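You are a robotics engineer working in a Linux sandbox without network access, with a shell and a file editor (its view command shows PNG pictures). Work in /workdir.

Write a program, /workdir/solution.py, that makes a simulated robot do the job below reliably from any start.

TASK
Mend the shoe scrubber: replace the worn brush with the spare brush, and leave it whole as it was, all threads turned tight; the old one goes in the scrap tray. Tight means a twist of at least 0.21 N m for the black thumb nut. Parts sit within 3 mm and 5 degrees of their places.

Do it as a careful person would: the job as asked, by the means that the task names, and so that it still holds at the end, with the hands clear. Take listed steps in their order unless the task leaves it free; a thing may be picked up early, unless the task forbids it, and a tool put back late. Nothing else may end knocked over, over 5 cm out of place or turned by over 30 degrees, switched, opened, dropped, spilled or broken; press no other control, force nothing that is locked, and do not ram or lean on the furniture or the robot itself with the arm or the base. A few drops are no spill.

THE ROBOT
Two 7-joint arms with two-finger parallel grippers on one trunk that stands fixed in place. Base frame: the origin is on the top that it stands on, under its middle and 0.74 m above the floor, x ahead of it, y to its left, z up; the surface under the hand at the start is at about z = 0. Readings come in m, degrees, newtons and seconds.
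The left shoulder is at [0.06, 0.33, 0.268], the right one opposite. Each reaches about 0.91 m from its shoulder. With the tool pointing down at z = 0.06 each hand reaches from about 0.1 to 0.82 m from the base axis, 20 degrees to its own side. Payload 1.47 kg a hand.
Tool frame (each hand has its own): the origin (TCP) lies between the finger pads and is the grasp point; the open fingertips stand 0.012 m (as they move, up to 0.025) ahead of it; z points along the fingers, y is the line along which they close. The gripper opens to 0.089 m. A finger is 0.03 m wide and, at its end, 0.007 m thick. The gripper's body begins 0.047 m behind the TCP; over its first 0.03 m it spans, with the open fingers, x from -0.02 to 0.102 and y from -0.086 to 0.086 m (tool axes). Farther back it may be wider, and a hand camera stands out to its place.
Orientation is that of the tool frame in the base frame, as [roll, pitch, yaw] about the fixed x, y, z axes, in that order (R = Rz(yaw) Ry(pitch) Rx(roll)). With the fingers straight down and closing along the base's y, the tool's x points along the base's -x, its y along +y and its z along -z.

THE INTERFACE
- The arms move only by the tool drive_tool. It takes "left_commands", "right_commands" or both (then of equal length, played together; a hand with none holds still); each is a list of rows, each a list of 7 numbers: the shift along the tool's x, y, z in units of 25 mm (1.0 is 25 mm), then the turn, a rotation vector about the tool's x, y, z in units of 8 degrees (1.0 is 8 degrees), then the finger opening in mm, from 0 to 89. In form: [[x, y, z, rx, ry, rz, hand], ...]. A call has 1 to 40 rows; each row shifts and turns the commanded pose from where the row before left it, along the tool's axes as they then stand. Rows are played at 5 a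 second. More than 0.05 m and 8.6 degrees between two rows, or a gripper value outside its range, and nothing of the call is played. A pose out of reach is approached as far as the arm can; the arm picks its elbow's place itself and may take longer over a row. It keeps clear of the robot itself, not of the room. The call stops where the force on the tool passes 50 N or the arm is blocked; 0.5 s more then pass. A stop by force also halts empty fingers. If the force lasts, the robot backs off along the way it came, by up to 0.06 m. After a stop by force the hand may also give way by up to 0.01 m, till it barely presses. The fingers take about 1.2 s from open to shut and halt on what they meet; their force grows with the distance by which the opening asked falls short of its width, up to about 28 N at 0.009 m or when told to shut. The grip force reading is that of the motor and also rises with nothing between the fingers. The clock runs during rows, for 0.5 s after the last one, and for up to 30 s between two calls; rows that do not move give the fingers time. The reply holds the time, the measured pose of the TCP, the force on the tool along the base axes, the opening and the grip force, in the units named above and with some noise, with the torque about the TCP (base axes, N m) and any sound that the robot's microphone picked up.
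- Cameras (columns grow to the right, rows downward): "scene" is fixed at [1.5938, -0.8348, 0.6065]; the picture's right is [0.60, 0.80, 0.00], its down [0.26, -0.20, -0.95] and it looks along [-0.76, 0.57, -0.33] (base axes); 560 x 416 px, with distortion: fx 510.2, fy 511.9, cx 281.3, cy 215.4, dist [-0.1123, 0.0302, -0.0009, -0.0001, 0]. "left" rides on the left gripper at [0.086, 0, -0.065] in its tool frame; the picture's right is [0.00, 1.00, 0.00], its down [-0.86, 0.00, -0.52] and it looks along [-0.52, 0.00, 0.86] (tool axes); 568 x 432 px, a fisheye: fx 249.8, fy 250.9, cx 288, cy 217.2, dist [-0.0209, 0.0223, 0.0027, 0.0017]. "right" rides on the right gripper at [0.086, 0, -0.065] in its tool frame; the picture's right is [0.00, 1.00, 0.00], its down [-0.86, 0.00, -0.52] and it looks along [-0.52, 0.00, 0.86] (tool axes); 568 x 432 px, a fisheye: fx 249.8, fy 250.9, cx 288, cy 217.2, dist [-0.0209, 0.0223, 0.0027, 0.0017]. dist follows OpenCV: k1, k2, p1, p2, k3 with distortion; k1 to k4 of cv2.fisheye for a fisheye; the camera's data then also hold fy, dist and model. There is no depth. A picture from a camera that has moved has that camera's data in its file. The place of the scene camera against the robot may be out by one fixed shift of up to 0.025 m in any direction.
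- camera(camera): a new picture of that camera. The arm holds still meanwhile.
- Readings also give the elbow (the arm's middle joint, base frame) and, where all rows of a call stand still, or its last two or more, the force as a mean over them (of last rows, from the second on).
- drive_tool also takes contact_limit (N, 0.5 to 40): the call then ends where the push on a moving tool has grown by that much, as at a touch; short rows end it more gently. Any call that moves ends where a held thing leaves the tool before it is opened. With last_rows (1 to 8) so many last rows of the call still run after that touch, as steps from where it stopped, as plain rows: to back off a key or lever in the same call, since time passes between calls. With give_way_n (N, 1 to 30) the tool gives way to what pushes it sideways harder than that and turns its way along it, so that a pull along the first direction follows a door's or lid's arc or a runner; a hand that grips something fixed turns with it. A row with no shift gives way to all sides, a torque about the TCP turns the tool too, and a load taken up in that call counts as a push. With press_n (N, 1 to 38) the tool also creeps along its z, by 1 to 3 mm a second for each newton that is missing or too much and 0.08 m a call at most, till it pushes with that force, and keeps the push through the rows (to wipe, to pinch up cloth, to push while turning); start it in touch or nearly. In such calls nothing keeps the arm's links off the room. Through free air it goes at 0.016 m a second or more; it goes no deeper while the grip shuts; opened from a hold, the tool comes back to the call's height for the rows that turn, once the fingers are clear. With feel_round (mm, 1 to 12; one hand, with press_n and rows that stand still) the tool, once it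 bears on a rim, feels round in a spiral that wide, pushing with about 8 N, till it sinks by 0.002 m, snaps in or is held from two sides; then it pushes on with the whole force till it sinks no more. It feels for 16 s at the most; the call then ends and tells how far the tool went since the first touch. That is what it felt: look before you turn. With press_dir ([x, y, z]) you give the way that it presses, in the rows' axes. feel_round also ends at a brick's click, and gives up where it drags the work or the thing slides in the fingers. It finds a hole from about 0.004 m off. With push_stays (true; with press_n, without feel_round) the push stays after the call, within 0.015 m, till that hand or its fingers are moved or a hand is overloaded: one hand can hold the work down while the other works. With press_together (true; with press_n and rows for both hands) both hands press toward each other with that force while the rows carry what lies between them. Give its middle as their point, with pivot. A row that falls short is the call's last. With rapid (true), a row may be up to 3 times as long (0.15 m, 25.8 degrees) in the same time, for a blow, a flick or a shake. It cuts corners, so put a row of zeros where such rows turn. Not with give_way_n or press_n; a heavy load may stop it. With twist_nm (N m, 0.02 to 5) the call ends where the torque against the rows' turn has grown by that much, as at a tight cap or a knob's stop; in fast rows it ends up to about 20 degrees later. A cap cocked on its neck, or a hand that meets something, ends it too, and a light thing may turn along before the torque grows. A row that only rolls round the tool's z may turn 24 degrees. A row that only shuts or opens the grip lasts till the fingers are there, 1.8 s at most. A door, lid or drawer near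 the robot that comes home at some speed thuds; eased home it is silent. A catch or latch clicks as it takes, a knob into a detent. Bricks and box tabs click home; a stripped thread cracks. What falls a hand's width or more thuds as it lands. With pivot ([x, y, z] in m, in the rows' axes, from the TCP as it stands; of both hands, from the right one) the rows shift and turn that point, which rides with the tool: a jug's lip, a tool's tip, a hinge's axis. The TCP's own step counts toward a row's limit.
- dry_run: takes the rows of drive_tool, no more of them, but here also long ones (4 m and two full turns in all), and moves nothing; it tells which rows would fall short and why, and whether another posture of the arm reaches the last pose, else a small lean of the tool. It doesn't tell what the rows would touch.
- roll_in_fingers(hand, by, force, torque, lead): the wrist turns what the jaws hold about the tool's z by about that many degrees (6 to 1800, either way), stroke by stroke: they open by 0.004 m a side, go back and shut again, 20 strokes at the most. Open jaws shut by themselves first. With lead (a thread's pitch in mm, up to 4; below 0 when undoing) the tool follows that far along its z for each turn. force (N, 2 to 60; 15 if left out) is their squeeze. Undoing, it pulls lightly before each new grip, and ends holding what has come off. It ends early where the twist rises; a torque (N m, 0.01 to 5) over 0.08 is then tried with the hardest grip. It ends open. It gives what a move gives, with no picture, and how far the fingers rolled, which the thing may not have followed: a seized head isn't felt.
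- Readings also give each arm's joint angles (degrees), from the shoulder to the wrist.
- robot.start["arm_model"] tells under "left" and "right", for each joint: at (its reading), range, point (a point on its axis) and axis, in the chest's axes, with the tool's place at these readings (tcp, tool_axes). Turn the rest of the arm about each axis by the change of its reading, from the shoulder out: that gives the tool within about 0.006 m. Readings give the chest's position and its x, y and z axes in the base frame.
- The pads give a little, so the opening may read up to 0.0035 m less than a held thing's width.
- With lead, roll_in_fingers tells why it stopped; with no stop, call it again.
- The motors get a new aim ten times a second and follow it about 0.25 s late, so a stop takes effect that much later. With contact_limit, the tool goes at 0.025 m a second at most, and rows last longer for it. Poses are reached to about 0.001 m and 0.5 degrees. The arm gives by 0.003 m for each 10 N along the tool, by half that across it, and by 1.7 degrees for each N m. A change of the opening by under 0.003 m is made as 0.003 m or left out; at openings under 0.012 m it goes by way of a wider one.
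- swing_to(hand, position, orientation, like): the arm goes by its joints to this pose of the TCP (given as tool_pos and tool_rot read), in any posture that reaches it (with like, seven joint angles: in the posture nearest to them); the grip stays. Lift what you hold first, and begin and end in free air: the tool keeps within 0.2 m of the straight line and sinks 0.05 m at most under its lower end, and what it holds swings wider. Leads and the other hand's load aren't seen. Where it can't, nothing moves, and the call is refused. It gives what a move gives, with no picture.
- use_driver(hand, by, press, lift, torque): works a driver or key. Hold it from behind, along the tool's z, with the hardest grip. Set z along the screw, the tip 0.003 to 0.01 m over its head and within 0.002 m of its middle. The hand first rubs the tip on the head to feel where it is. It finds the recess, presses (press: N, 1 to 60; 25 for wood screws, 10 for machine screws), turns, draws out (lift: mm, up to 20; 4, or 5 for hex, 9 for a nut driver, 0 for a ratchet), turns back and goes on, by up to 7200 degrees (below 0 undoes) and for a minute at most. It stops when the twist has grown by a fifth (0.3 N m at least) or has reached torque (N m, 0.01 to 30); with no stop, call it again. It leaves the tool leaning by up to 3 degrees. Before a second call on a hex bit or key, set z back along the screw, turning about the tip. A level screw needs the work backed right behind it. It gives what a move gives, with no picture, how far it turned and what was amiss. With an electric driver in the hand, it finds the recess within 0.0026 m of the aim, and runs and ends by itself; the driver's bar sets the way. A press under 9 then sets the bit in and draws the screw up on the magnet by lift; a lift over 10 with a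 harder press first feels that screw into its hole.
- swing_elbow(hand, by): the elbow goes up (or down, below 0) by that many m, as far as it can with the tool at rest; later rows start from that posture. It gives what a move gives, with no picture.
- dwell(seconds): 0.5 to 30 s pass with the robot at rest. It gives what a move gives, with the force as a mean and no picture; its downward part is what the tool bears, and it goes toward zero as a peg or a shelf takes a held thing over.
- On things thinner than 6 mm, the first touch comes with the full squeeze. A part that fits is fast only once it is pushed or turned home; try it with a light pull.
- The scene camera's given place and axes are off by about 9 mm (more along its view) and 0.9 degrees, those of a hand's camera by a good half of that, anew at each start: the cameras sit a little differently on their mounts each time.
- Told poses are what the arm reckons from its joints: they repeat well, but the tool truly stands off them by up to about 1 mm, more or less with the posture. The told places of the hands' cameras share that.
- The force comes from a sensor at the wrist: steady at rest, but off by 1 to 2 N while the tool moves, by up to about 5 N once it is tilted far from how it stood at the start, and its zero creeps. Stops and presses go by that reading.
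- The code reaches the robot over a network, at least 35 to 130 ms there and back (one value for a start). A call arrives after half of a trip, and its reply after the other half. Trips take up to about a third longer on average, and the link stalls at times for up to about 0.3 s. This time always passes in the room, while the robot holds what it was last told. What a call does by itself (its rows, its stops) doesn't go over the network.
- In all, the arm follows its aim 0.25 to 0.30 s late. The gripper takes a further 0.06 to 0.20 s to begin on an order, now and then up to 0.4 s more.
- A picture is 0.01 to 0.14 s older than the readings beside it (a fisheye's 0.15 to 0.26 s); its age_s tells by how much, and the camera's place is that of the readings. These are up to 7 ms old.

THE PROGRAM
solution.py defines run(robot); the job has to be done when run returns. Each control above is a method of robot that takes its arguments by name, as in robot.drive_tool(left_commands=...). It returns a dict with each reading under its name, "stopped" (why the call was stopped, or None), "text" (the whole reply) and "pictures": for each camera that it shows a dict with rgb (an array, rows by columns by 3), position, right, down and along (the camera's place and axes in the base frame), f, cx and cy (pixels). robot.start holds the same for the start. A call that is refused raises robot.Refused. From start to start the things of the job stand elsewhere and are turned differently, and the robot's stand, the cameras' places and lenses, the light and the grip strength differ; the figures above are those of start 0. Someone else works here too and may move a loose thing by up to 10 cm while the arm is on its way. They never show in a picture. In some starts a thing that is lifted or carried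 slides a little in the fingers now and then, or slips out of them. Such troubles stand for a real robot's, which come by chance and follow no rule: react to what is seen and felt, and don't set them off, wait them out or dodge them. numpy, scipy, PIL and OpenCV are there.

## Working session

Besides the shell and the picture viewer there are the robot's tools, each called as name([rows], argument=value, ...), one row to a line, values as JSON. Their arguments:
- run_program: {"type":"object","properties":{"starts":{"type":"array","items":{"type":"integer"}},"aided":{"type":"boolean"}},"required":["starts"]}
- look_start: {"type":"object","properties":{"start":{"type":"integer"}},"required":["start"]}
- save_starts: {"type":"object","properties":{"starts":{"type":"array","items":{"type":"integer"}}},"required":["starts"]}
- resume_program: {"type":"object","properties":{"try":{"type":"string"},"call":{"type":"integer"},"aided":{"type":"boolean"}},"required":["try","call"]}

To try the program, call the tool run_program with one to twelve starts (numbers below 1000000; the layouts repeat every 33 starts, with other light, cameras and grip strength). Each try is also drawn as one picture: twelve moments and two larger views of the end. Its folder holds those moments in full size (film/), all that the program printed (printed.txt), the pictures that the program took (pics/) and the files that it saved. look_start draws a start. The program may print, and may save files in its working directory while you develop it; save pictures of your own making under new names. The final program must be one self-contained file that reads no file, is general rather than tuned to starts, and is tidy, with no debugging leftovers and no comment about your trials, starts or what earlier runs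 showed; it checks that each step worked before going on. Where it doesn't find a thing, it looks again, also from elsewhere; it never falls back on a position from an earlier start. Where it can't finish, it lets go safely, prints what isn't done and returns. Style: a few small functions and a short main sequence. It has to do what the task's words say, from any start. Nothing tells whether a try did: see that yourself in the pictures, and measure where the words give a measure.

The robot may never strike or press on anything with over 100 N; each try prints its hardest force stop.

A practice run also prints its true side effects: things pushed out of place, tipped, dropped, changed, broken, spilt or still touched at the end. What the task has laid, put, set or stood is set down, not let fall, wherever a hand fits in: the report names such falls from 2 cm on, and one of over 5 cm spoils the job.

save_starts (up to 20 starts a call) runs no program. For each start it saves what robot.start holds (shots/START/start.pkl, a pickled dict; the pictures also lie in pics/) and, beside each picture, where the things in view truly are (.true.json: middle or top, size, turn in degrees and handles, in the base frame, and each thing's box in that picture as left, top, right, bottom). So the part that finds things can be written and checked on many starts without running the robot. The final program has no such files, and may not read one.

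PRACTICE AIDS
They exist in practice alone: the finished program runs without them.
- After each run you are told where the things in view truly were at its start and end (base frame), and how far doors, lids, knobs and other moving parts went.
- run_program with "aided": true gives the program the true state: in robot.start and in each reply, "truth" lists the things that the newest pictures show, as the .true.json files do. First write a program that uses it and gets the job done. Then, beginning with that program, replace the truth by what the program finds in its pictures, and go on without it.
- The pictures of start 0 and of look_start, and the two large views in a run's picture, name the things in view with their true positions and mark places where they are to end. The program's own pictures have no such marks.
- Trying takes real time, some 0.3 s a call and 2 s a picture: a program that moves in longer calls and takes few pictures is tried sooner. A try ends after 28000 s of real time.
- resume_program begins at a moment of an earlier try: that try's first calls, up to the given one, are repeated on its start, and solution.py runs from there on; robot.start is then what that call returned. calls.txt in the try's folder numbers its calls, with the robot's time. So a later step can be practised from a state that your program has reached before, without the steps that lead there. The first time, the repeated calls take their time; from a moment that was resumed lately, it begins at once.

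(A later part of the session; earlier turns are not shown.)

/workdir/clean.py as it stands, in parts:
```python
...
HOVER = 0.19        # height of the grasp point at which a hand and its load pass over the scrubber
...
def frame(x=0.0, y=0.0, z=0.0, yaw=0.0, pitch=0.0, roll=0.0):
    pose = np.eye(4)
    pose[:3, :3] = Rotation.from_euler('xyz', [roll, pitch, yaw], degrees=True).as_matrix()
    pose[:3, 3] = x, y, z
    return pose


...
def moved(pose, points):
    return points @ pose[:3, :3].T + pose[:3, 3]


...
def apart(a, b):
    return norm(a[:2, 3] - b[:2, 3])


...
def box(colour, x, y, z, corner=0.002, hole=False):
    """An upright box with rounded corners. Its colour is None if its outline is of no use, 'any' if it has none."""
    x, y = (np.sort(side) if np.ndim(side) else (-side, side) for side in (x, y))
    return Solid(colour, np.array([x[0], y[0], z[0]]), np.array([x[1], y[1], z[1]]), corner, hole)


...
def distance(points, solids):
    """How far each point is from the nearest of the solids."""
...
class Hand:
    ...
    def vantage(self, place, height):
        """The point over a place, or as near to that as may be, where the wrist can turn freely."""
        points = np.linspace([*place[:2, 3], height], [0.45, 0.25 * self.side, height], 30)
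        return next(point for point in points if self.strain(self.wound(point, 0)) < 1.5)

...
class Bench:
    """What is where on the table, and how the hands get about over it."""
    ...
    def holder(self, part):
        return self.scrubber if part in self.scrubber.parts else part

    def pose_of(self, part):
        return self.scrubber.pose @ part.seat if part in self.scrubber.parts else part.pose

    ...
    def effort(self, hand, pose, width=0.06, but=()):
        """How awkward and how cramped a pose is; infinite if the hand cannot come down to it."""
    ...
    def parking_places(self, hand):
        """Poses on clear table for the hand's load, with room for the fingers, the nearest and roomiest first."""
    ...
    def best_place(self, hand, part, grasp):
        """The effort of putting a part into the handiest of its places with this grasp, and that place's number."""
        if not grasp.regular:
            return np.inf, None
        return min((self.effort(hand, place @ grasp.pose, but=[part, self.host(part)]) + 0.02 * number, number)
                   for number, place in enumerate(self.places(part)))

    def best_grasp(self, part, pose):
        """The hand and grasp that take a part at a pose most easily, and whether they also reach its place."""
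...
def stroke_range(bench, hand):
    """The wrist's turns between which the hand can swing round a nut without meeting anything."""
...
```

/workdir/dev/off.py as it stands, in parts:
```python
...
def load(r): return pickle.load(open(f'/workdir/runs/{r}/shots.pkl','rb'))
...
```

```bash
cd /workdir; cat > dev/t6.py <<'EOF'
import pickle,time,sys
exec(open('/workdir/clean.py').read())
TR=pickle.load(open('/workdir/dev/TR.pkl','rb'))
class RB: pass
def setup(st):
    r=RB(); r.start=pickle.load(open(f'/workdir/shots/{st}/start.pkl','rb')); b=Bench(r); T=TR[st]
    def P(n,z=0): c,y,_=T[n][0]; return frame(c[0],c[1],z,y)
    b.scrubber.pose=P('shoe scrubber base'); b.tray.pose=P('scrap'); b.leaflet.pose=P('shoe scrubber leaflet'); b.spare.pose=P('spare brush',0.008)
    b.bare=(b.grid[...,0]>0.08)&(b.grid[...,1]>-0.38)&(b.grid[...,1]<(0.42 if st in(0,8) else 0.7))&(b.grid[...,0]<0.75)
    if 'brush rest' in T: b.bare&=distance(moved(inv(P('brush rest')),b.grid),[box(None,.1,.035,(-1,1))])>0
    for h in b.hands: h.calibrated=apart(frame(*h.vantage(b.scrubber.pose, HOVER)), b.scrubber.pose) < 0.11
    return b
def hold(b,h,p,g):
    tool=b.pose_of(p)@g.pose
    h.readings=dict(h.readings); h.readings[h.name+'_tool_pos']=tool[:3,3]; h.readings[h.name+'_tool_rot']=Rotation.from_matrix(tool[:3,:3]).as_euler('xyz',degrees=True); h.readings[h.name+'_gripper_width']=g.width
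    return tool
def parkit(b,h,p):
    pl=b.parking_places(h)
    k=next((k for k,q in enumerate(pl[:80]) if b.best_grasp(p,frame(*q[:2,3],0,np.degrees(np.arctan2(q[1,0],q[0,0]))))[2]),None)
    if k is None: return 'NOPARK%d'%len(pl)
    p.pose=pl[k]; return '>%d(%.2f,%.2f)'%(k,*pl[k][:2,3])
if __name__=='__main__':
  for st in eval(sys.argv[1]):
    b=setup(st); t0=time.time(); out=[]
    for p in b.nuts+b.side_brushes+[b.worn,b.spare]:
        h,g,ok=b.best_grasp(p,b.pose_of(p))
        if h is None: out.append('NONE'); continue
        tool=hold(b,h,p,g); s='%s%.1f%s'%(h.name[0],b.effort(h,tool,g.width+.019,but=[b.holder(p)]),'' if g.regular else '!')
        if p.threaded: s+=str(np.round(stroke_range(b,h)).astype(int)) if np.ptp(stroke_range(b,h))<280 else ''
        if p in b.scrubber.parts: b.scrubber.parts.remove(p)
        h.load,h.held,h.grasp=p,inv(g.pose),g
        s+=parkit(b,h,p) if p not in (b.worn,b.spare) or not ok else '>%.1f'%b.best_place(h,p,g)[0]
        h.load=None; out.append(s)
    print(st,'%.0fs'%(time.time()-t0),' '.join(out),flush=True)
EOF
(python3 dev/t6.py "range(0,33,2)" > /tmp/a.txt &  python3 dev/t6.py "range(1,33,2)" > /tmp/b.txt; wait); sort -n /tmp/a.txt /tmp/b.txt
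```

```text
0 1s r1.5>0(0.46,-0.03) r0.0>0(0.43,-0.29) r1.6>0(0.33,-0.11) r0.4>0(0.24,-0.13) r0.4>0(0.44,0.07) r2.5>0.4
1 1s l0.0>0(0.30,-0.07) l0.6>0(0.48,0.51) l0.2>0(0.27,0.47) l0.5>0(0.57,0.55) l0.5>1.1 l0.6>0.5
2 1s l0.4>0(0.20,0.02) l0.1>0(0.47,0.43) l0.4>0(0.24,0.55) l0.2>0(0.55,0.51) l0.7>0.8 l0.0>0.7
3 1s l0.0>0(0.29,-0.08) l0.9>0(0.41,0.32) l0.3>0(0.27,0.52) l0.9>0(0.50,0.50) l0.5>1.2 l0.1>0.5
4 1s r0.3>0(0.46,-0.15) l0.7>0(0.46,0.44) r0.5>0(0.57,-0.23) l0.8>0(0.32,0.59) r0.8>0.8 l0.8>0.3
5 1s r0.2>0(0.39,-0.15) l0.7>0(0.37,0.14) r0.2>0(0.46,0.01) l1.1>0(0.54,0.38) r0.5>0.5 l0.2>0.3
6 2s l0.2>0(0.26,-0.02) l1.4>0(0.40,0.34) l0.5>0(0.20,0.53) l1.3>0(0.30,0.44) l1.1>0.8 l0.1>1.1
7 2s l0.1>0(0.34,0.00) l0.8>0(0.43,0.48) l0.3>0(0.21,-0.05) l0.8>0(0.57,0.58) l0.7>0.9 l0.2>0.7
8 1s r1.0>0(0.42,0.01) r0.0>0(0.40,-0.29) r1.2>0(0.31,-0.15) r0.3>0(0.64,-0.32) r0.2>0(0.35,-0.03) r1.8>0.2
9 1s r0.4>0(0.30,-0.21) l0.1>0(0.39,0.17) r0.8>0(0.60,-0.25) l0.1>0(0.52,0.44) r0.4>0.6 l0.7>0.4
10 1s r0.3>0(0.40,-0.04) l1.0>0(0.40,0.05) r0.9>0(0.24,-0.17) l1.0>0(0.52,0.35) r2.0>0.7 l0.6>0.6
11 1s r0.1>0(0.44,-0.23) l1.0>0(0.45,0.35) r0.2>0(0.60,-0.29) l1.1>0(0.51,0.47) r1.2>1.2 l1.1>0.3
12 1s r0.5>0(0.38,0.00) l1.4>0(0.37,0.18) l0.8>0(0.50,0.49) l1.4>0(0.23,0.50) l0.7>1.6 l0.4>0.7
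13 1s r0.5>0(0.36,-0.11) l0.4>0(0.37,0.18) r0.9>0(0.41,0.02) l0.3>0(0.35,0.56) r0.6>0.8 l0.1>0.4
14 1s r0.3>0(0.32,-0.15) l0.9>0(0.36,0.14) r0.3>0(0.43,0.01) l1.2>0(0.34,0.52) r0.9>0.5 l0.1>0.3
15 2s l0.2>0(0.25,-0.09) l0.8>0(0.30,0.32) l0.3>0(0.56,0.45) l0.8>0(0.25,0.58) l0.6>1.7 l0.5>0.6
16 2s r0.7>0(0.39,-0.02) l0.9>0(0.37,0.28) l0.7>0(0.54,0.45) l0.8>0(0.19,0.56) l0.7>1.5 l1.0>0.7
17 2s r0.5>0(0.37,-0.11) l0.2>0(0.42,0.13) r0.8>0(0.42,0.02) l0.2>0(0.51,0.37) r0.5>0.9 l0.4>0.5
18 2s r0.2>0(0.42,0.00) l0.8>0(0.43,0.19) l0.5>0(0.46,0.44) l0.8>0(0.28,0.54) l0.5>1.3 l0.2>0.5
19 2s r0.7>0(0.36,-0.04) l1.2>0(0.38,0.06) l1.0>0(0.31,-0.16) l1.2>0(0.34,0.51) r2.8>0.6 l0.6>0.8
20 1s r0.5>0(0.36,-0.06) l0.9>0(0.36,0.11) r0.7>0(0.46,-0.01) l1.0>0(0.55,0.35) r1.2>0.7 l0.3>0.4
21 2s l0.0>0(0.42,-0.05) l0.9>0(0.43,0.25) r0.1>0(0.19,-0.09) l1.0>0(0.31,0.56) r1.2>0.4 l0.1>0.3
22 1s r0.5>0(0.36,-0.09) l0.8>0(0.38,0.07) r0.7>0(0.30,-0.25) l0.8>0(0.33,0.52) r1.0>0.6 l0.4>0.4
23 2s l0.4>0(0.40,0.03) l1.6>0(0.38,0.20) l0.6>0(0.29,-0.06) l1.5>0(0.24,0.53) l0.8>1.7 l0.3>0.8
24 2s l0.3>0(0.39,0.03) l1.3>0(0.40,0.21) l0.5>0(0.34,-0.07) l1.3>0(0.22,0.54) l0.9>2.3 l0.5>0.9
25 2s r0.5>0(0.39,-0.09) l0.5>0(0.41,0.07) r0.7>0(0.58,-0.28) l0.6>0(0.29,0.25) r0.4>0.8 l0.3>0.4
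26 2s r0.3>0(0.39,-0.11) l0.9>0(0.39,0.13) r0.4>0(0.29,-0.21) l1.0>0(0.29,0.49) r1.1>0.3 l0.4>0.3
27 2s r0.2>0(0.32,-0.17) l0.7>0(0.39,0.12) r0.2>0(0.62,-0.28) l1.0>0(0.34,0.53) r0.5>0.5 l0.7>0.2
28 2s l0.1>0(0.43,0.08) l1.3>0(0.43,0.18) l0.4>0(0.32,0.51) l1.3>0(0.56,0.47) l0.8>0.9 l0.3>0.8
29 2s r0.8>0(0.34,-0.08) l1.5>0(0.36,0.13) l1.0>0(0.47,0.41) l1.4>0(0.30,0.58) l0.8>2.1 l1.5>0.9
30 2s r0.2>0(0.43,-0.14) l0.6>0(0.50,0.45) l0.4>0(0.35,0.55) l0.6>0(0.56,0.52) r1.4>1.0 l0.5>0.5
31 2s r0.5>0(0.37,-0.06) l1.3>0(0.38,0.18) l0.8>0(0.40,0.03) l1.3>0(0.31,0.57) r2.9>0.4 l0.6>0.7
32 2s l0.0>0(0.41,-0.02) l1.2>0(0.36,0.27) r0.2>0(0.22,-0.08) l1.5>0(0.27,0.54) l0.4>1.4 l0.3>0.4
```

```bash
cd /workdir/src; ls -la; cat mk.sh; wc -l *.py; ls ../runs | tail -5
```

```text
total 92
drwxr-xr-x  2 agent agent  4096 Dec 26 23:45 .
drwxr-xr-x 10 agent agent  4096 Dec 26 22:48 ..
-rw-r--r--  1 agent agent 14146 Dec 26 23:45 a_head.py
-rw-r--r--  1 agent agent 11211 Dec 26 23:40 b_vision.py
-rw-r--r--  1 agent agent  7352 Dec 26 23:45 c_hand.py
-rw-r--r--  1 agent agent 25512 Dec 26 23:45 d_job.py
-rwxr-xr-x  1 agent agent   258 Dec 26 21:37 mk.sh
-rw-r--r--  1 agent agent  1801 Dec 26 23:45 p10.py
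-rw-r--r--  1 agent agent   657 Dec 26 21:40 p9.py
-rw-r--r--  1 agent agent  4521 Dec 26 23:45 z_debug.py
#!/bin/bash
cd /workdir/src
cat a_head.py b_vision.py c_hand.py d_job.py > ../clean.py
if [ "$1" = clean ]; then cp ../clean.py ../solution.py; else cat ../clean.py z_debug.py $1 > ../solution.py; fi
python3 -m py_compile ../solution.py && wc -l ../clean.py
  313 a_head.py
  206 b_vision.py
  152 c_hand.py
  531 d_job.py
   33 p10.py
   14 p9.py
   65 z_debug.py
 1314 total
015_start109
015_start111
015_start118
015_start41
015_start62
```

```bash
cd /workdir/src; cat a_head.py
```

```text
"""Mend the shoe scrubber: take it apart, swap the worn brush for the spare one, and screw it together again.

Things are found by matching their shapes to the hand cameras' pictures. Lengths are in metres, angles in degrees.
"""
from collections import namedtuple

import cv2
import numpy as np
from numpy.linalg import inv, norm
from scipy import ndimage
from scipy.spatial.transform import Rotation

HOVER = 0.19        # height of the grasp point at which a hand and its load pass over the scrubber
HIGH = 0.36         # height at which they pass over the leaflet too
LEAD = 0.00125      # rise of the thumb nuts' thread in one turn
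TIGHT = 0.33        # N m, comfortably over the 0.21 asked for
ROLL = 23.5         # turn of the wrist in one row of a stroke
STIFFNESS = 6000    # N for each metre that the tool is pushed aside
MOST_LEAN = 55      # how far the hand can lean over without touching the table
TRIES = 8
STILL = np.zeros(6)


class Trouble(Exception):
    """The job cannot be finished."""


class Mishap(Trouble):
    """A step went wrong in a way that another try may put right."""


# ---------------------------------------------------------------- poses

def frame(x=0.0, y=0.0, z=0.0, yaw=0.0, pitch=0.0, roll=0.0):
    pose = np.eye(4)
    pose[:3, :3] = Rotation.from_euler('xyz', [roll, pitch, yaw], degrees=True).as_matrix()
    pose[:3, 3] = x, y, z
    return pose


def downward(x, y, z, facing, lean=0.0):
    """A tool pose with the fingers down and the camera looking towards `facing`."""
    return frame(x, y, z, facing, 180 + lean)


def nudge(vector):
    pose = frame(*vector[:3])
    pose[:3, :3] = Rotation.from_rotvec(vector[3:]).as_matrix()
    return pose


def change(pose, goal):
    """The shift and the rotation vector that lead from a pose to a goal, in the pose's own axes."""
    step = inv(pose) @ goal
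    return np.r_[step[:3, 3], Rotation.from_matrix(step[:3, :3]).as_rotvec()]


def raised(pose, by):
    return frame(z=by) @ pose


def at_height(pose, z):
    return raised(pose, z - pose[2, 3])


def drawn_back(tool, by):
    """A tool pose shifted upwards along the jaws' faces, so that the fingers clear what is between them."""
    up = tool[2, :3] * [1, 0, 1]
    return tool @ frame(*(by * up / norm(up)))


def moved(pose, points):
    return points @ pose[:3, :3].T + pose[:3, 3]


def heading(pose):
    return np.degrees(np.arctan2(-pose[0, 1], pose[1, 1]))


def tilt(pose):
    return np.degrees(np.arccos(np.clip(pose[2, 2], -1, 1)))


def apart(a, b):
    return norm(a[:2, 3] - b[:2, 3])


def wrap(angle):
    return (angle + 180) % 360 - 180


# ---------------------------------------------------------------- shapes

Solid = namedtuple('Solid', 'colour low high corner hole')


def box(colour, x, y, z, corner=0.002, hole=False):
    """An upright box with rounded corners. Its colour is None if its outline is of no use, 'any' if it has none."""
    x, y = (np.sort(side) if np.ndim(side) else (-side, side) for side in (x, y))
    return Solid(colour, np.array([x[0], y[0], z[0]]), np.array([x[1], y[1], z[1]]), corner, hole)


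def disc(colour, x, y, radius, z, hole=False):
    return box(colour, (x - radius, x + radius), (y - radius, y + radius), z, radius, hole)


def placed(solids, pose):
    """The upright boxes round solids that are brought to a pose."""
    corners = [moved(pose, lattice(solid.low, solid.high, (2, 2, 2))) for solid in solids]
    return [solid._replace(low=points.min(0), high=points.max(0), corner=solid.corner if tilt(pose) < 1 else 0)
            for solid, points in zip(solids, corners)]


def lattice(low, high, counts):
    axes = [np.linspace(a, b, n) for a, b, n in zip(low, high, counts)]
    return np.stack(np.meshgrid(*axes, indexing='ij'), -1).reshape(-1, len(axes))


def distance(points, solids):
    """How far each point is from the nearest of the solids."""
    low, high = np.array([[solid.low, solid.high] for solid in solids]).swapaxes(0, 1)
    corner = np.array([solid.corner for solid in solids])
    beyond = np.maximum(low - points[..., None, :], points[..., None, :] - high)
    sideways = norm((beyond[..., :2] + corner[:, None]).clip(0), axis=-1) - corner
    return np.hypot(sideways.clip(0), beyond[..., 2].clip(0)).min(-1)


def hidden(points, eye, solids):
    """Which points have one of the solids between them and the eye."""
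    ray = eye - points + 1e-9
    covered = np.zeros(len(points), bool)
    for solid in solids:
        if not solid.hole:
            a, b = (solid.low - points) / ray, (solid.high - points) / ray
            covered |= np.minimum(a, b).max(1).clip(0) < np.maximum(a, b).min(1).clip(None, 1)
    return covered


def outline(solid, step):
    """Points round a solid as seen from above, and the directions that lead out of it there."""
    middle, core = (solid.low + solid.high)[:2] / 2, (solid.high - solid.low)[:2] / 2 - solid.corner
    points, normals = [], []
    if solid.corner > 0.003:
        count = 4 * max(3, round(2.4 * solid.corner / step))
        for angle in (np.arange(count) + 0.5) * 2 * np.pi / count:
            normals.append(np.array([np.cos(angle), np.sin(angle)]))
            points.append(np.sign(normals[-1]) * core)
    for normal in np.array([[1.0, 0], [-1, 0], [0, 1], [0, -1]]):
        along = np.abs(normal[::-1]) * core
        count = int(2 * norm(along) / step)
        for share in (np.arange(count) + 0.5) / max(count, 1):
            normals.append(normal)
            points.append(normal * core + (2 * share - 1) * along)
    normals = np.reshape(normals, (-1, 2))
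    return middle + np.reshape(points, (-1, 2)) + normals * solid.corner, normals


def sole_brush(bristles):
    return [box('wood', 0.088, 0.0182, (0, 0.0115), 0.005),
            box(bristles, 0.063, 0.016, (0.014, 0.029 if bristles == 'yellow' else 0.026)),
            *(disc('any', x, 0, 0.0038, (0, 0.0115), hole=True) for x in (-0.077, 0.077))]


def fingers(width):
    """The gripper as its own camera sees it."""
    tip = np.interp(width, [0.02, 0.045, 0.06, 0.075, 0.089], [0.025, 0.0233, 0.021, 0.017, 0.0123])
    jaw = width / 2
    spans = [((jaw - 0.002, jaw + 0.012), (-0.045, 0.002)), ((jaw, jaw + 0.028), (-0.06, -0.018)),
             ((0.02, jaw + 0.04), (-0.1, -0.045))]
    return [box(None, (-0.04, 0.037), 0.012, (-0.1, -0.045)),
            *(box(None, (-0.04, 0.043), (0.012 * side, 0.06 * side), (-0.1, -0.045)) for side in (1, -1)),
            *(box(None, 0.018, side * np.array(y), tip + np.array(z)) for y, z in spans for side in (1, -1))]


def hand_balls(width=0.06):
    """The room that the hand needs, as balls (x, y, z, radius). The last eight are the fingertips."""
    body = [[0, 0, -0.11, 0.055], [0, 0, -0.2, 0.06], [0.085, 0, -0.075, 0.028], [0.05, 0, -0.1, 0.035]]
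    finger = [(0, 0.015, -0.025, 0.018), (0, 0.03, -0.055, 0.018),
              *((x, 0.004, z, 0.005) for x in (-0.011, 0.011) for z in (0, 0.018))]
    return np.array(body + [[x, side * (width / 2 + y), z, radius] for x, y, z, radius in finger for side in (1, -1)])


BASE = [box('green', 0.13, 0.108, (0, 0.0044), 0.012),
        *(box(None, (0.094 * side, 0.122 * side), 0.095, (0.007, 0.021)) for side in (1, -1)),
        *(disc(None, 0.108 * side, 0, 0.004, (0.021, 0.096)) for side in (1, -1)),
        *placed(sole_brush('yellow'), frame(0, 0.074, 0.007)), *placed(sole_brush('yellow'), frame(0, -0.074, 0.007))]
SIDE_BRUSH = [box('wood', 0.092, (-0.0321, -0.0182), (0.003, 0.0575)), box('any', 0.095, (-0.048, 0.0138), (0, 0.0028)),
              box('moss', 0.085, (-0.052, -0.0321), (0.014, 0.055)), disc(None, 0, 0, 0.008, (0.003, 0.062)),
              *(disc('any', x, 0, 0.0043, (0, 0.0028), hole=True) for x in (-0.0702, 0.0702))]
NUT = [disc('black', 0, 0, 0.0159, (0.0066, 0.0192)), disc('brass', 0, 0, 0.008, (0, 0.0066))]
TRAY = [box('red', 0.118, 0.058, (0, 0.034), 0.01)]
LEAFLET = [box(None, 0.21, (-0.097 + 0.466 * z, 0.097), (z, z + 0.045)) for z in np.arange(0, 0.26, 0.045)]
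STAND = [box(None, (-0.1, 0.055), 0.045, (0, 0.12)), box(None, (-0.1, 0.01), 0.025, (0.12, 1)),
         *(disc(None, 0.06, y, 0.06, (0, 0.33)) for y in (-0.33, 0.33))]
NUT_WIDTH = 0.031
STUD_TOP = 0.096
NUT_SEAT = 0.083
THREAD_TOP = 0.091      # height of a nut's foot where it begins to take the thread


def colour_marks(solids):
    """Points that show each solid's colour from above (weight over 0) and points beside it that do not."""
    marks = []
    colours = {solid.colour for solid in solids} - {None, 'any'}
    for colour in sorted(colours):
        own = [solid for solid in solids if solid.colour == colour]
        on, beside = [], []
        for solid in own:
            counts = np.clip((solid.high - solid.low)[:2] / 0.01, 2, 12).astype(int)
            edge, normals = outline(solid, 0.025)
            inset = 0.004 + solid.corner / 4
            for group, flat in ((on, lattice(solid.low[:2] + inset, solid.high[:2] - inset, counts)),
                                (beside, edge + 0.009 * normals)):
                points = np.c_[flat, np.full(len(flat), solid.high[2] + 1e-4)]
                group.extend(points[~hidden(points, np.array([0, 0, 9.0]), solids)])
        for group, sign in ((on, 1), (beside, -1)):
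            marks += [(point, colour, sign / len(group) / len(colours)) for point in group]
    return marks


def leaflet_marks():
    """The pictures printed on the leaflet's leaning face, and the white paper round each of them."""
    pictures = [*((u, 0.192, 0.042, 0.036) for u in (-0.137, -0.04, 0.058, 0.155)),
                (-0.148, 0.053, 0.045, 0.04), (-0.035, 0.07, 0.055, 0.055), (0.128, 0.07, 0.068, 0.072)]
    marks = []
    for u, v, wide, tall in pictures:
        face = frame(0, -0.097, 0, roll=65) @ frame(u, v)
        corner = np.array([wide, tall, 0])
        for reach, sign in ((0.25, -1), (1, 1)):
            points = moved(face, lattice(-reach * corner, reach * corner, (2, 2, 1)))
            marks += [(point, 'pale', sign / 4 / len(pictures)) for point in points]
    return marks


class Thing:
    def __init__(self, name, solids, turns=(0, 180)):
        self.name, self.own_solids, self.turns = name, solids, turns    # it looks the same after each of the turns
        self.pose = None
        self.level = True       # known to stand upright and flat
        self.parts = []

    @property
    def solids(self):
        return self.own_solids + [s for part in self.parts for s in placed(part.own_solids, part.seat)]


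class Grasp:
    """A way to grip a part. One for a part that has fallen over tells how to tip it, so that it rights itself."""

    def __init__(self, pose, width, tipped=None):
        self.pose, self.width, self.regular = pose, width, tipped is None
        self.tipped = np.eye(4) if self.regular else tipped
        self.failures = 0


class Part(Thing):
    """A loose part: its seat on the scrubber, how far over that it meets its pins or stud, how it may lie and be gripped."""

    def __init__(self, name, solids, turns, seat, entry, rolls, grasps):
        super().__init__(name, solids, turns)
        self.seat, self.entry, self.grasps = seat, entry, grasps
        self.threaded = solids is NUT
        self.skin = np.array([[*point, z] for solid in solids if not solid.hole
                              for point in outline(solid, 0.012)[0] for z in (solid.low[2], solid.high[2])])
        self.stances = [self.resting(frame(roll=roll)) for roll in rolls]

    def variations(self, pose):
        """Turns of a pose that the part's colours do not tell apart."""
        middle = frame(*moved(pose, self.skin).mean(0))
        if self.threaded:
            return [middle @ frame(yaw=yaw) @ inv(middle) @ pose for yaw in range(0, 360, 45 if 1 < tilt(pose) < 179 else 360)]
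        axis = pose[:3, 0]
        return [middle @ nudge(np.r_[0, 0, 0, pitch * np.cross([0, 0, 1], axis)]) @ inv(middle) @ pose for pitch in (0, -0.2, 0.2)]

    def resting(self, turned):
        """The pose at which the part, so turned, touches the table."""
        return raised(turned, -moved(turned, self.skin)[:, 2].min())


def fallen_brush_grasps(roll, y, z, width):
    """For a brush that has rolled over; the fingertips reach to (y, z) of its cross-section."""
    return [Grasp(frame(along, y, z, roll=-roll) @ downward(0, 0, 0.023, turn), width,
                  frame(roll=roll - np.copysign(MOST_LEAN, roll))) for along in (0, -0.04, 0.04) for turn in (0, 180)]


def fallen_nut_grasps(turn):
    return [Grasp(downward(0, 0, 0.013, turn, lean) @ frame(x=shift, z=-0.02), NUT_WIDTH,
                  frame(pitch=min(MOST_LEAN - lean, 0)) @ frame(yaw=-turn))
            for lean in range(30, 181, 30) for shift in ((-0.008,) if lean > 120 else (0, -0.01, 0.01))]


def make_nut(yaw):
    turns = range(0, 360, 30)
    grasps = [grasp for turn in turns for grasp in (Grasp(downward(0, 0, 0.028, turn), NUT_WIDTH), *fallen_nut_grasps(turn))]
    return Part('thumb nut', NUT, turns, frame(yaw=yaw) @ frame(0.108, 0, NUT_SEAT), 0.005, (0, 47, 90, 180), grasps)


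def make_side_brush(yaw):
    fallen = [(90, -0.026, 0.03, 0.06), (-95, -0.02, 0.029, 0.059), (171, -0.021, 0.03, 0.063)]
    grasps = [*(Grasp(downward(0, -0.022, 0.054, turn), 0.061) for turn in (0, 180)),
              *(grasp for way in fallen for grasp in fallen_brush_grasps(*way))]
    return Part('side brush', SIDE_BRUSH, (0,), frame(yaw=yaw) @ frame(0.108, 0, 0.021, -90), STUD_TOP - 0.021,
                (0, 90, -95, 171), grasps)


def make_sole_brush(name, bristles):
    """It is gripped near its middle. The worn one may also be taken by one end with the hand leaning, which reaches farther."""
    ways = [(0.015, 0), (0.06, 35)] if bristles == 'brown' else [(0.015, 0)]
    fallen = [(90, 0, 0.015, 0.03), (-90, 0, 0.015, 0.03), (180, 0, 0.014, 0.036)]
    grasps = [*(Grasp(frame(yaw=turn) @ downward(x, 0, 0.027, 0, lean), 0.036) for x, lean in ways for turn in (0, 180)),
              *(grasp for way in fallen for grasp in fallen_brush_grasps(*way))]
    return Part(name, sole_brush(bristles), (0, 180), frame(0, 0, 0.007), 0.011, (0, 90, 180), grasps)
```

```bash
cd /workdir/src; cat b_vision.py
```

```text
# ---------------------------------------------------------------- seeing

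def ramp(values, zero, one):
    return np.clip((values - zero) / (one - zero), 0, 1)


def sample(image, pixels):
    """The image's values at a 2-D array of pixel positions."""
    return cv2.remap(image, pixels.astype(np.float32), None, cv2.INTER_LINEAR)


def table_white(picture):
    """The logarithm of the table's colour, as that camera shows it."""
    levels = np.log(picture['rgb'][:330].reshape(-1, 3) + 6.0)
    tint = levels - levels[:, 1:2]
    grey = (norm(tint, axis=1) < 0.2) & (levels[:, 1] > 4.4)
    grey &= norm(tint - np.median(tint[grey], axis=0), axis=1) < 0.06
    return np.median(levels[grey], axis=0).astype(np.float32)


def sort_colours(rgb, white):
    """How surely each pixel has each of the colours that matter here."""
    levels = np.log(cv2.GaussianBlur(rgb, (0, 0), 0.6) + 6) - white
    light = levels[..., 1]
    warm, blue = levels[..., 0] - light, levels[..., 2] - light
    tint = np.hypot(warm, blue)
    green = ramp(warm, -0.06, -0.2)
    return dict(green=green, moss=green, red=ramp(warm, 0.45, 0.7), brass=ramp(blue, -0.2, -0.4) * ramp(warm, 0, 0.08),
                wood=ramp(warm, 0.06, 0.14) * ramp(warm, 0.6, 0.45) * ramp(blue, -0.1, -0.2) * ramp(blue, -0.95, -0.7),
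                yellow=ramp(-blue - 1.5 * warm, 0.05, 0.2) * ramp(warm, 0, 0.08) * ramp(light, -0.1, -0.4),
                black=ramp(light, -0.25, -0.9) * ramp(tint, 0.25, 0.15),
                brown=ramp(light, -0.7, -1.2) * ramp(warm, -0.08, 0) * ramp(tint, 0.6, 0.4),
                pale=ramp(tint, 0.17, 0.1) * ramp(light, -0.85, -0.6))


class View:
    """One picture of a hand camera."""

    def __init__(self, hand, picture):
        self.hand, self.picture, self.tool = hand, picture, hand.pose
        self.told = frame(*picture['position'])
        self.told[:3, :3] = Rotation.from_matrix(np.c_[picture['right'], picture['down'], picture['along']]).as_matrix()
        self.rgb = cv2.GaussianBlur(picture['rgb'].astype(np.float32), (0, 0), 0.6)
        self.colours = sort_colours(self.rgb, hand.white)
        self.past_fingers = np.zeros(self.rgb.shape[:2], np.float32)
        cv2.circle(self.past_fingers, (round(picture['cx']), round(picture['cy'])), 268, 1, -1)
        self.past_fingers[:4], self.past_fingers[-4:] = 0, 0
        self.blank(self.past_fingers, fingers(hand.width), self.tool, 0)
        self.past_load = self.past_fingers.copy()
        if hand.load:
            self.blank(self.past_load, hand.load.solids, self.tool @ hand.held, 0.004)

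    @property
    def camera(self):
        return self.told @ self.hand.mount

    def pixels(self, points, pose=np.eye(4), camera=None):
        x, y, z = np.moveaxis(moved(inv(self.camera if camera is None else camera) @ pose, points), -1, 0)
        radius = np.hypot(x, y) + 1e-12
        angle = np.arctan2(radius, z)
        scale = angle * np.polyval([*self.picture['dist'][::-1], 1], np.minimum(angle, 1.6) ** 2) / radius
        return np.stack([self.picture['f'] * scale * x + self.picture['cx'],
                         self.picture['fy'] * scale * y + self.picture['cy']], -1)

    def blank(self, mask, solids, pose, margin):
        for solid in solids:
            corners = self.pixels(lattice(solid.low - margin, solid.high + margin, (5, 5, 5)), pose)
            cv2.fillConvexPoly(mask, cv2.convexHull(corners.round().astype(np.int32)), 0)


def colour_map(views, colour, points):
    """How surely a 2-D array of points has a colour, near and steep views counting most; and which are seen at all."""
    total, weights = 0, 1e-9
    for view in views:
        pixels, ray = view.pixels(points), view.camera[:3, 3] - points
        weight = sample(view.past_load, pixels) * ray[..., 2].clip(0) ** 2 / norm(ray, axis=-1) ** 4
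        total, weights = total + weight * sample(view.colours[colour], pixels), weights + weight
    return (total / weights).astype(np.float32), weights > 1e-3


def floor_grid(middle, radius, cell):
    count = 2 * round(radius / cell) + 1
    corner = np.array([count // 2 * cell, count // 2 * cell, 0])
    return lattice(np.r_[middle, 0] - corner, np.r_[middle, 0] + corner, (count, count, 1)).reshape(count, count, 3)


def search(views, marks, turns, near, radius, cell=0.005):
    """Upright poses round a given one at which the marks suit the pictures, best first, with scores up to 1."""
    pad = int(max(norm(point[:2]) for point, _, _ in marks) / cell) + 1
    grid = floor_grid(near[:2, 3], radius + pad * cell, cell)
    size = len(grid) - 2 * pad
    layers = {}
    for point, colour, _ in marks:
        key = colour, round(point[2], 2)
        if key not in layers:
            shown, seen = colour_map(views, colour, grid + [0, 0, point[2]])
            layers[key] = np.where(seen, shown, np.float32(0.3))
    yaws = heading(near) + (np.arange(-180, 180, 4 * len(turns)) / len(turns) if len(turns) <= 2 else np.zeros(1))
    scores = np.zeros((len(yaws), size, size), np.float32)
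    for score, yaw in zip(scores, yaws):
        shifts = np.round(moved(frame(yaw=yaw), np.array([mark[0] for mark in marks])) / cell).astype(int) + pad
        for (point, colour, weight), (i, j, _) in zip(marks, shifts):
            score += weight * layers[colour, round(point[2], 2)][i:i + size, j:j + size]
    best = scores.max(0)
    peaks = np.argwhere((best == ndimage.maximum_filter(best, 9)) & (best > 0.15))
    found = [(best[i, j], frame(*grid[i + pad, j + pad], yaws[scores[:, i, j].argmax()])) for i, j in peaks]
    return sorted(found, key=lambda candidate: -candidate[0])


def silhouette(solids, eye):
    """The solids' edges that the eye sees against a background: points, outward directions and the colours inside."""
    edges = []
    for solid in solids:
        if solid.colour not in (None, 'moss'):
            flat, normals = outline(solid, 0.004)
            side_seen = (((eye[:2] - flat) * normals).sum(1) > 0) & (not solid.hole)
            for z, way in ((solid.low[2], -1), (solid.high[2], 1)):
                points = np.c_[flat, np.full(len(flat), z)]
                outside = points + np.c_[0.001 * normals, np.full(len(flat), np.copysign(0.0005, eye[2] - z))]
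                seen = (side_seen != (way * (eye[2] - z) > 0)) & ~hidden(outside, eye, [s for s in solids if s is not solid])
                outward = np.c_[-normals, np.zeros(len(flat))] if solid.hole else np.c_[normals, np.full(len(flat), way)]
                edges.append((points[seen], outward[seen], np.full(seen.sum(), solid.colour)))
    return [np.concatenate(column) for column in zip(*edges)]


Edges = namedtuple('Edges', 'view points normals across pixels found blur')


def find_edges(view, solids, pose, reach, in_hand):
    """Look up to about `reach` pixels across each expected edge for a real one with the right colour inside it."""
    points, normals, colours = silhouette(solids, (inv(pose) @ view.camera)[:3, 3])
    pixels = view.pixels(points, pose)
    shown = sample(view.past_fingers if in_hand else view.past_load, pixels[None])[0] > 0.99
    points, normals, colours, pixels = points[shown], normals[shown], colours[shown], pixels[shown]
    if not shown.any():
        return Edges(view, points, normals, pixels, pixels, np.zeros(0, bool), np.zeros(0))
    along = view.pixels(points + 1e-4 * np.cross(normals, [0, 0, 1]), pose) - pixels
    along /= norm(along, axis=1, keepdims=True)
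    across = along[:, ::-1] * [1, -1]
    across *= np.sign(((view.pixels(points + 1e-4 * normals, pose) - pixels) * across).sum(1, keepdims=True))
    steps = np.arange(-reach - 3, reach + 3.01, 0.5)
    lines = pixels[:, None] + across[:, None] * steps[:, None]
    profile = sum(sample(view.rgb, lines + k * along[:, None]) for k in (-1, 0, 1)) / 3
    slope = norm(profile[:, 2:] - profile[:, :-2], axis=2)[:, 5:-5]
    share = np.tile(-steps / 10, (len(lines), 1))
    for colour in set(colours) - {'any'}:
        share[colours == colour] = sample(view.colours[colour], lines[colours == colour])
    contrast = np.maximum(share[:, :-12], share[:, 3:-9]) - np.minimum(share[:, 12:], share[:, 9:-3])
    steps = steps[6:-6]
    score = slope.clip(0, 40) * contrast.clip(0, 1) * np.exp(-0.5 * (steps / reach) ** 2)
    score = score[:, 1:-1] * (slope[:, 1:-1] >= slope[:, :-2]) * (slope[:, 1:-1] > slope[:, 2:])
    best = score.argmax(1) + 1
    before, peak, after = (slope[np.arange(len(best)), best + k] for k in (-1, 0, 1))
    offset = steps[best] + 0.25 * (before - after) / np.minimum(before - 2 * peak + after, -1e-6)
    ragged = np.isin(colours, BRISTLES) * 0.3 / norm(moved(pose, points) - view.camera[:3, 3], axis=1)
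    return Edges(view, points, normals, across, pixels + across * offset.clip(-reach, reach)[:, None],
                 score.max(1) > 4, np.hypot(1, ragged))


BRISTLES = ('yellow', 'brown', 'moss')
FLAT = (0.03, 0.03, 0, 0, 0, 0.3)           # how far a fit may shift (m) and turn (radians) a thing along each axis
ASKEW = (0.03, 0.03, 0.03, 0.2, 0.2, 0.3)
SLIDE = (0.005, 0.001, 0.005, 0.02, 0.05, 0.02)   # the same for a load, in the axes of the tool
CAMERA_PLAY = (0.004, 0.004, 0.008, 0.008, 0.008, 0.008)
ROUGH, FINE = (14, 10, 7, 5, 3, 2, 2), (5, 3, 2, 2)


def fit(views, solids, guess, play, reaches=ROUGH, in_hand=False, calibrate=False):
    """The pose near the guess that lays the solids' edges on the pictures', and the share of them that it explains.

    A load moves about the grasp point. With `calibrate`, the place of the camera on its hand is corrected too.
    """
    hand = views[0].hand
    mount = hand.mount
    play = np.r_[play, np.multiply(CAMERA_PLAY, calibrate)]
    free = np.diag(play)[:, play > 0]
    shift = np.zeros(free.shape[1])
    pivot = views[0].tool if in_hand else frame(*guess[:3, 3])

    def posed(trial):
        return pivot @ nudge((free @ trial)[:6]) @ inv(pivot) @ guess

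    def misses(trial, edges):
        pose, camera = posed(trial), mount @ nudge((free @ trial)[6:])
        return np.concatenate([((e.view.pixels(e.points, pose, e.view.told @ camera) - e.pixels) * e.across).sum(1)
                               / e.blur for e in edges])

    for reach in reaches:
        edges = [find_edges(view, solids, posed(shift), reach, in_hand) for view in views]
        found = np.concatenate([e.found for e in edges])
        if found.sum() < 6:
            return guess, 0.0
        miss = misses(shift, edges)
        slopes = np.array([(misses(shift + 1e-4 * axis, edges) - miss) / 1e-4 for axis in np.eye(len(shift))]).T
        step = np.zeros(len(shift))
        for _ in range(6):
            weighted = slopes.T * found / (1 + ((miss + slopes @ step) / (0.25 * reach)) ** 2)
            step = -np.linalg.solve(weighted @ slopes + reach * np.eye(len(shift)), weighted @ miss + reach * shift)
        shift = shift + step
        hand.mount = mount @ nudge((free @ shift)[6:])
    explained = found & (np.abs(miss + slopes @ step) < 1.2)
    lengthwise = np.abs(np.concatenate([e.normals for e in edges])[:, 0]) > 0.7
    shares = [explained[group].mean() for group in (lengthwise, ~lengthwise) if group.sum() >= 6]
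    return posed(shift), min(shares, default=0.0)
```

```bash
cd /workdir/src; cat c_hand.py
```

```text
# ---------------------------------------------------------------- moving

EASY_POSTURE = [-75, -28, 0, 122, 0, 87, 0]


class Hand:
    """One arm with its gripper, its camera and what it holds."""

    def __init__(self, robot, name, side):
        self.robot, self.name, self.side = robot, name, side
        self.readings = robot.start
        self.shoulder = np.array([0.06, 0.33 * side, 0.268])
        self.home = downward(0.145, 0.65 * side, HIGH, 180 + 75 * side)
        self.mount, self.calibrated = np.eye(4), False
        self.white = table_white(robot.start['pictures'][name])
        self.opening = self.width
        self.load = self.grasp = None   # the part in the fingers, and how they took it
        self.gripped = self.held = None     # its pose in the tool's frame when it was taken, and as last seen

    def reading(self, name):
        return self.readings[f'{self.name}_{name}']

    @property
    def pose(self):
        return frame(*self.reading('tool_pos'), *self.reading('tool_rot')[::-1])

    @property
    def width(self):
        return self.reading('gripper_width')

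    def bearing(self, pose):
        x, y = pose[:2, 3] - self.shoulder[:2]
        return np.degrees(np.arctan2(y, x))

    def wind(self, pose):
        """How far the wrist is turned from the middle of its range at this pose."""
        return wrap(heading(pose) - self.bearing(pose) - 180)

    def wound(self, point, wind, lean=0.0):
        return downward(*point, self.bearing(frame(*point)) + 180 + wind, lean)

    def strain(self, pose):
        """How awkward a pose is for the arm, with the way down to it; infinite if out of reach."""
        outward = pose[:3, 3] - self.shoulder
        radius = norm(outward[:2])
        crank = np.cross(np.cross(pose[:3, 2], outward * [1, 1, 0]), pose[:3, 2])
        wrist = outward - 0.25 * pose[:3, 2] - 0.076 * crank / norm(crank)
        stretch = max(norm(wrist), norm(wrist + [0, 0, max(HOVER - pose[2, 3], 0)]))
        from_other_arm = norm(pose[:2, 3] - self.shoulder[:2] * [1, -1])
        if stretch > 0.628 or radius < 0.16 or from_other_arm < 0.25 or abs(self.wind(pose)) > 160:
            return np.inf
        return (((radius - 0.42) / 0.2) ** 2 + (max(0.42 - from_other_arm, 0) / 0.08) ** 2
                + (self.wind(pose) / 120) ** 2 + 20 * (1 + pose[2, 2]))

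    def vantage(self, place, height):
        """The point over a place, or as near to that as may be, where the wrist can turn freely."""
        points = np.linspace([*place[:2, 3], height], [0.45, 0.25 * self.side, height], 30)
        return next(point for point in points if self.strain(self.wound(point, 0)) < 1.5)

    def look(self):
        return View(self, self.robot.camera(camera=self.name)['pictures'][self.name])

    def drive(self, steps, **limits):
        """Play steps given in the tool's axes. Tells whether they were cut short; notices a load that is lost."""
        rows = [[*map(float, np.r_[step[:3] / 0.025, np.degrees(step[3:]) / 8]), 1000 * self.opening] for step in steps]
        for first in range(0, len(rows), 40):
            self.readings = self.robot.drive_tool(**{f'{self.name}_commands': rows[first:first + 40]}, **limits)
            if self.readings['stopped']:
                break
        if self.load and (self.width < self.opening + 0.004 or 'left the tool' in str(self.readings['stopped'])):
            part, self.load = self.load, None
            part.pose, part.level = frame(*(self.pose @ self.held)[:2, 3]), False
            raise Mishap(f'the {part.name} slipped out of the fingers')
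        return bool(self.readings['stopped'])

    def follow(self, poses, **limits):
        steps = [change(a, b) for a, b in zip([self.pose, *poses], poses)]
        return self.drive(steps + [STILL], **limits)

    def move(self, goal, speed=0.1, **limits):
        """Go straight to a pose near by."""
        start, whole = self.pose, change(self.pose, goal)
        count = int(max(norm(whole[:3]) / (speed / 5), np.degrees(norm(whole[3:])) / 8)) + 1
        return self.follow([start @ nudge(whole * (k + 1) / count) for k in range(count)], **limits)

    def creep(self, goal, force=6, speed=0.025):
        """Go slowly to a pose near by. Tells whether something was touched on the way."""
        return self.move(goal, speed, contact_limit=force)

    def path(self, goal):
        """Poses on the way to a far goal that keep off the shoulder and turn the wrist within its range."""
        start = self.pose
        joint = self.side * self.reading('joint angles')[6]
        spin = self.wind(goal) - joint - wrap(self.wind(start) - joint) + wrap(self.bearing(goal) - self.bearing(start))
        lean = change(frame(yaw=spin) @ start, goal) * [0, 0, 0, 1, 1, 1]
        ends = np.array([start[:3, 3], goal[:3, 3]]) - self.shoulder
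        nearest = min(0.26, *norm(ends[:, :2], axis=1))
        step, turn = (0.035, 8) if self.load else (0.06, 20)
        count = int(max(norm(ends[1] - ends[0]) / step, (abs(spin) + np.degrees(norm(lean))) / turn)) + 1
        poses = []
        for share in np.arange(1, count + 1) / count:
            point = ends[0] + share * (ends[1] - ends[0])
            point[:2] *= max(1, nearest / norm(point[:2]))
            poses.append(frame(yaw=spin * share) @ start @ nudge(lean * share))
            poses[-1][:3, 3] = point + self.shoulder
        return poses

    def rise(self, height=HOVER):
        if self.pose[2, 3] < height - 0.005:
            self.move(at_height(self.pose, height), 0.12)

    def swing(self, pose):
        """Go to a pose by the joints, which brings the elbow back to its usual place. Tells whether a way was found."""
        try:
            self.readings = self.robot.swing_to(hand=self.name, position=pose[:3, 3].tolist(), like=EASY_POSTURE,
                                                orientation=[180, 0, float(wrap(heading(pose) + 180))])
        except self.robot.Refused:
            return False
        return True

    def go_home(self):
        self.rise(HIGH)
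        if not self.swing(self.home):
            self.follow(self.path(self.home), rapid=not self.load)
            self.swing(self.home)

    def grip(self, opening):
        self.opening = opening
        self.drive([STILL])

    def let_go(self):
        """Open the fingers round a load that rests on something, and draw the hand up."""
        part, self.load = self.load, None
        part.pose = self.pose @ self.held
        self.grip(self.width + 0.012)
        self.move(drawn_back(self.pose, 0.05), 0.06)
        self.rise()

    def yield_step(self):
        """The step that lets the tool give way to the push of a fixed thing between its jaws."""
        return np.array([0, self.pose[:3, 1] @ self.reading('wrist_force') / STIFFNESS, 0, 0, 0, 0])

    def spin(self, angle, rise, first=STILL, row=ROLL, **limits):
        """Turn anticlockwise on the spot while rising a little. Tells whether a limit ended the turn."""
        count = int(abs(angle) / row) + 1
        step = -np.array([0, 0, rise, 0, 0, np.radians(angle)]) / count
        return self.drive([first] + [step] * count + [STILL], rapid=row > 8, **limits)

    def twist(self, angle, **options):
        """Turn a gripped nut, following its thread."""
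        return self.spin(angle, LEAD * angle / 360, self.yield_step(), **options)
```

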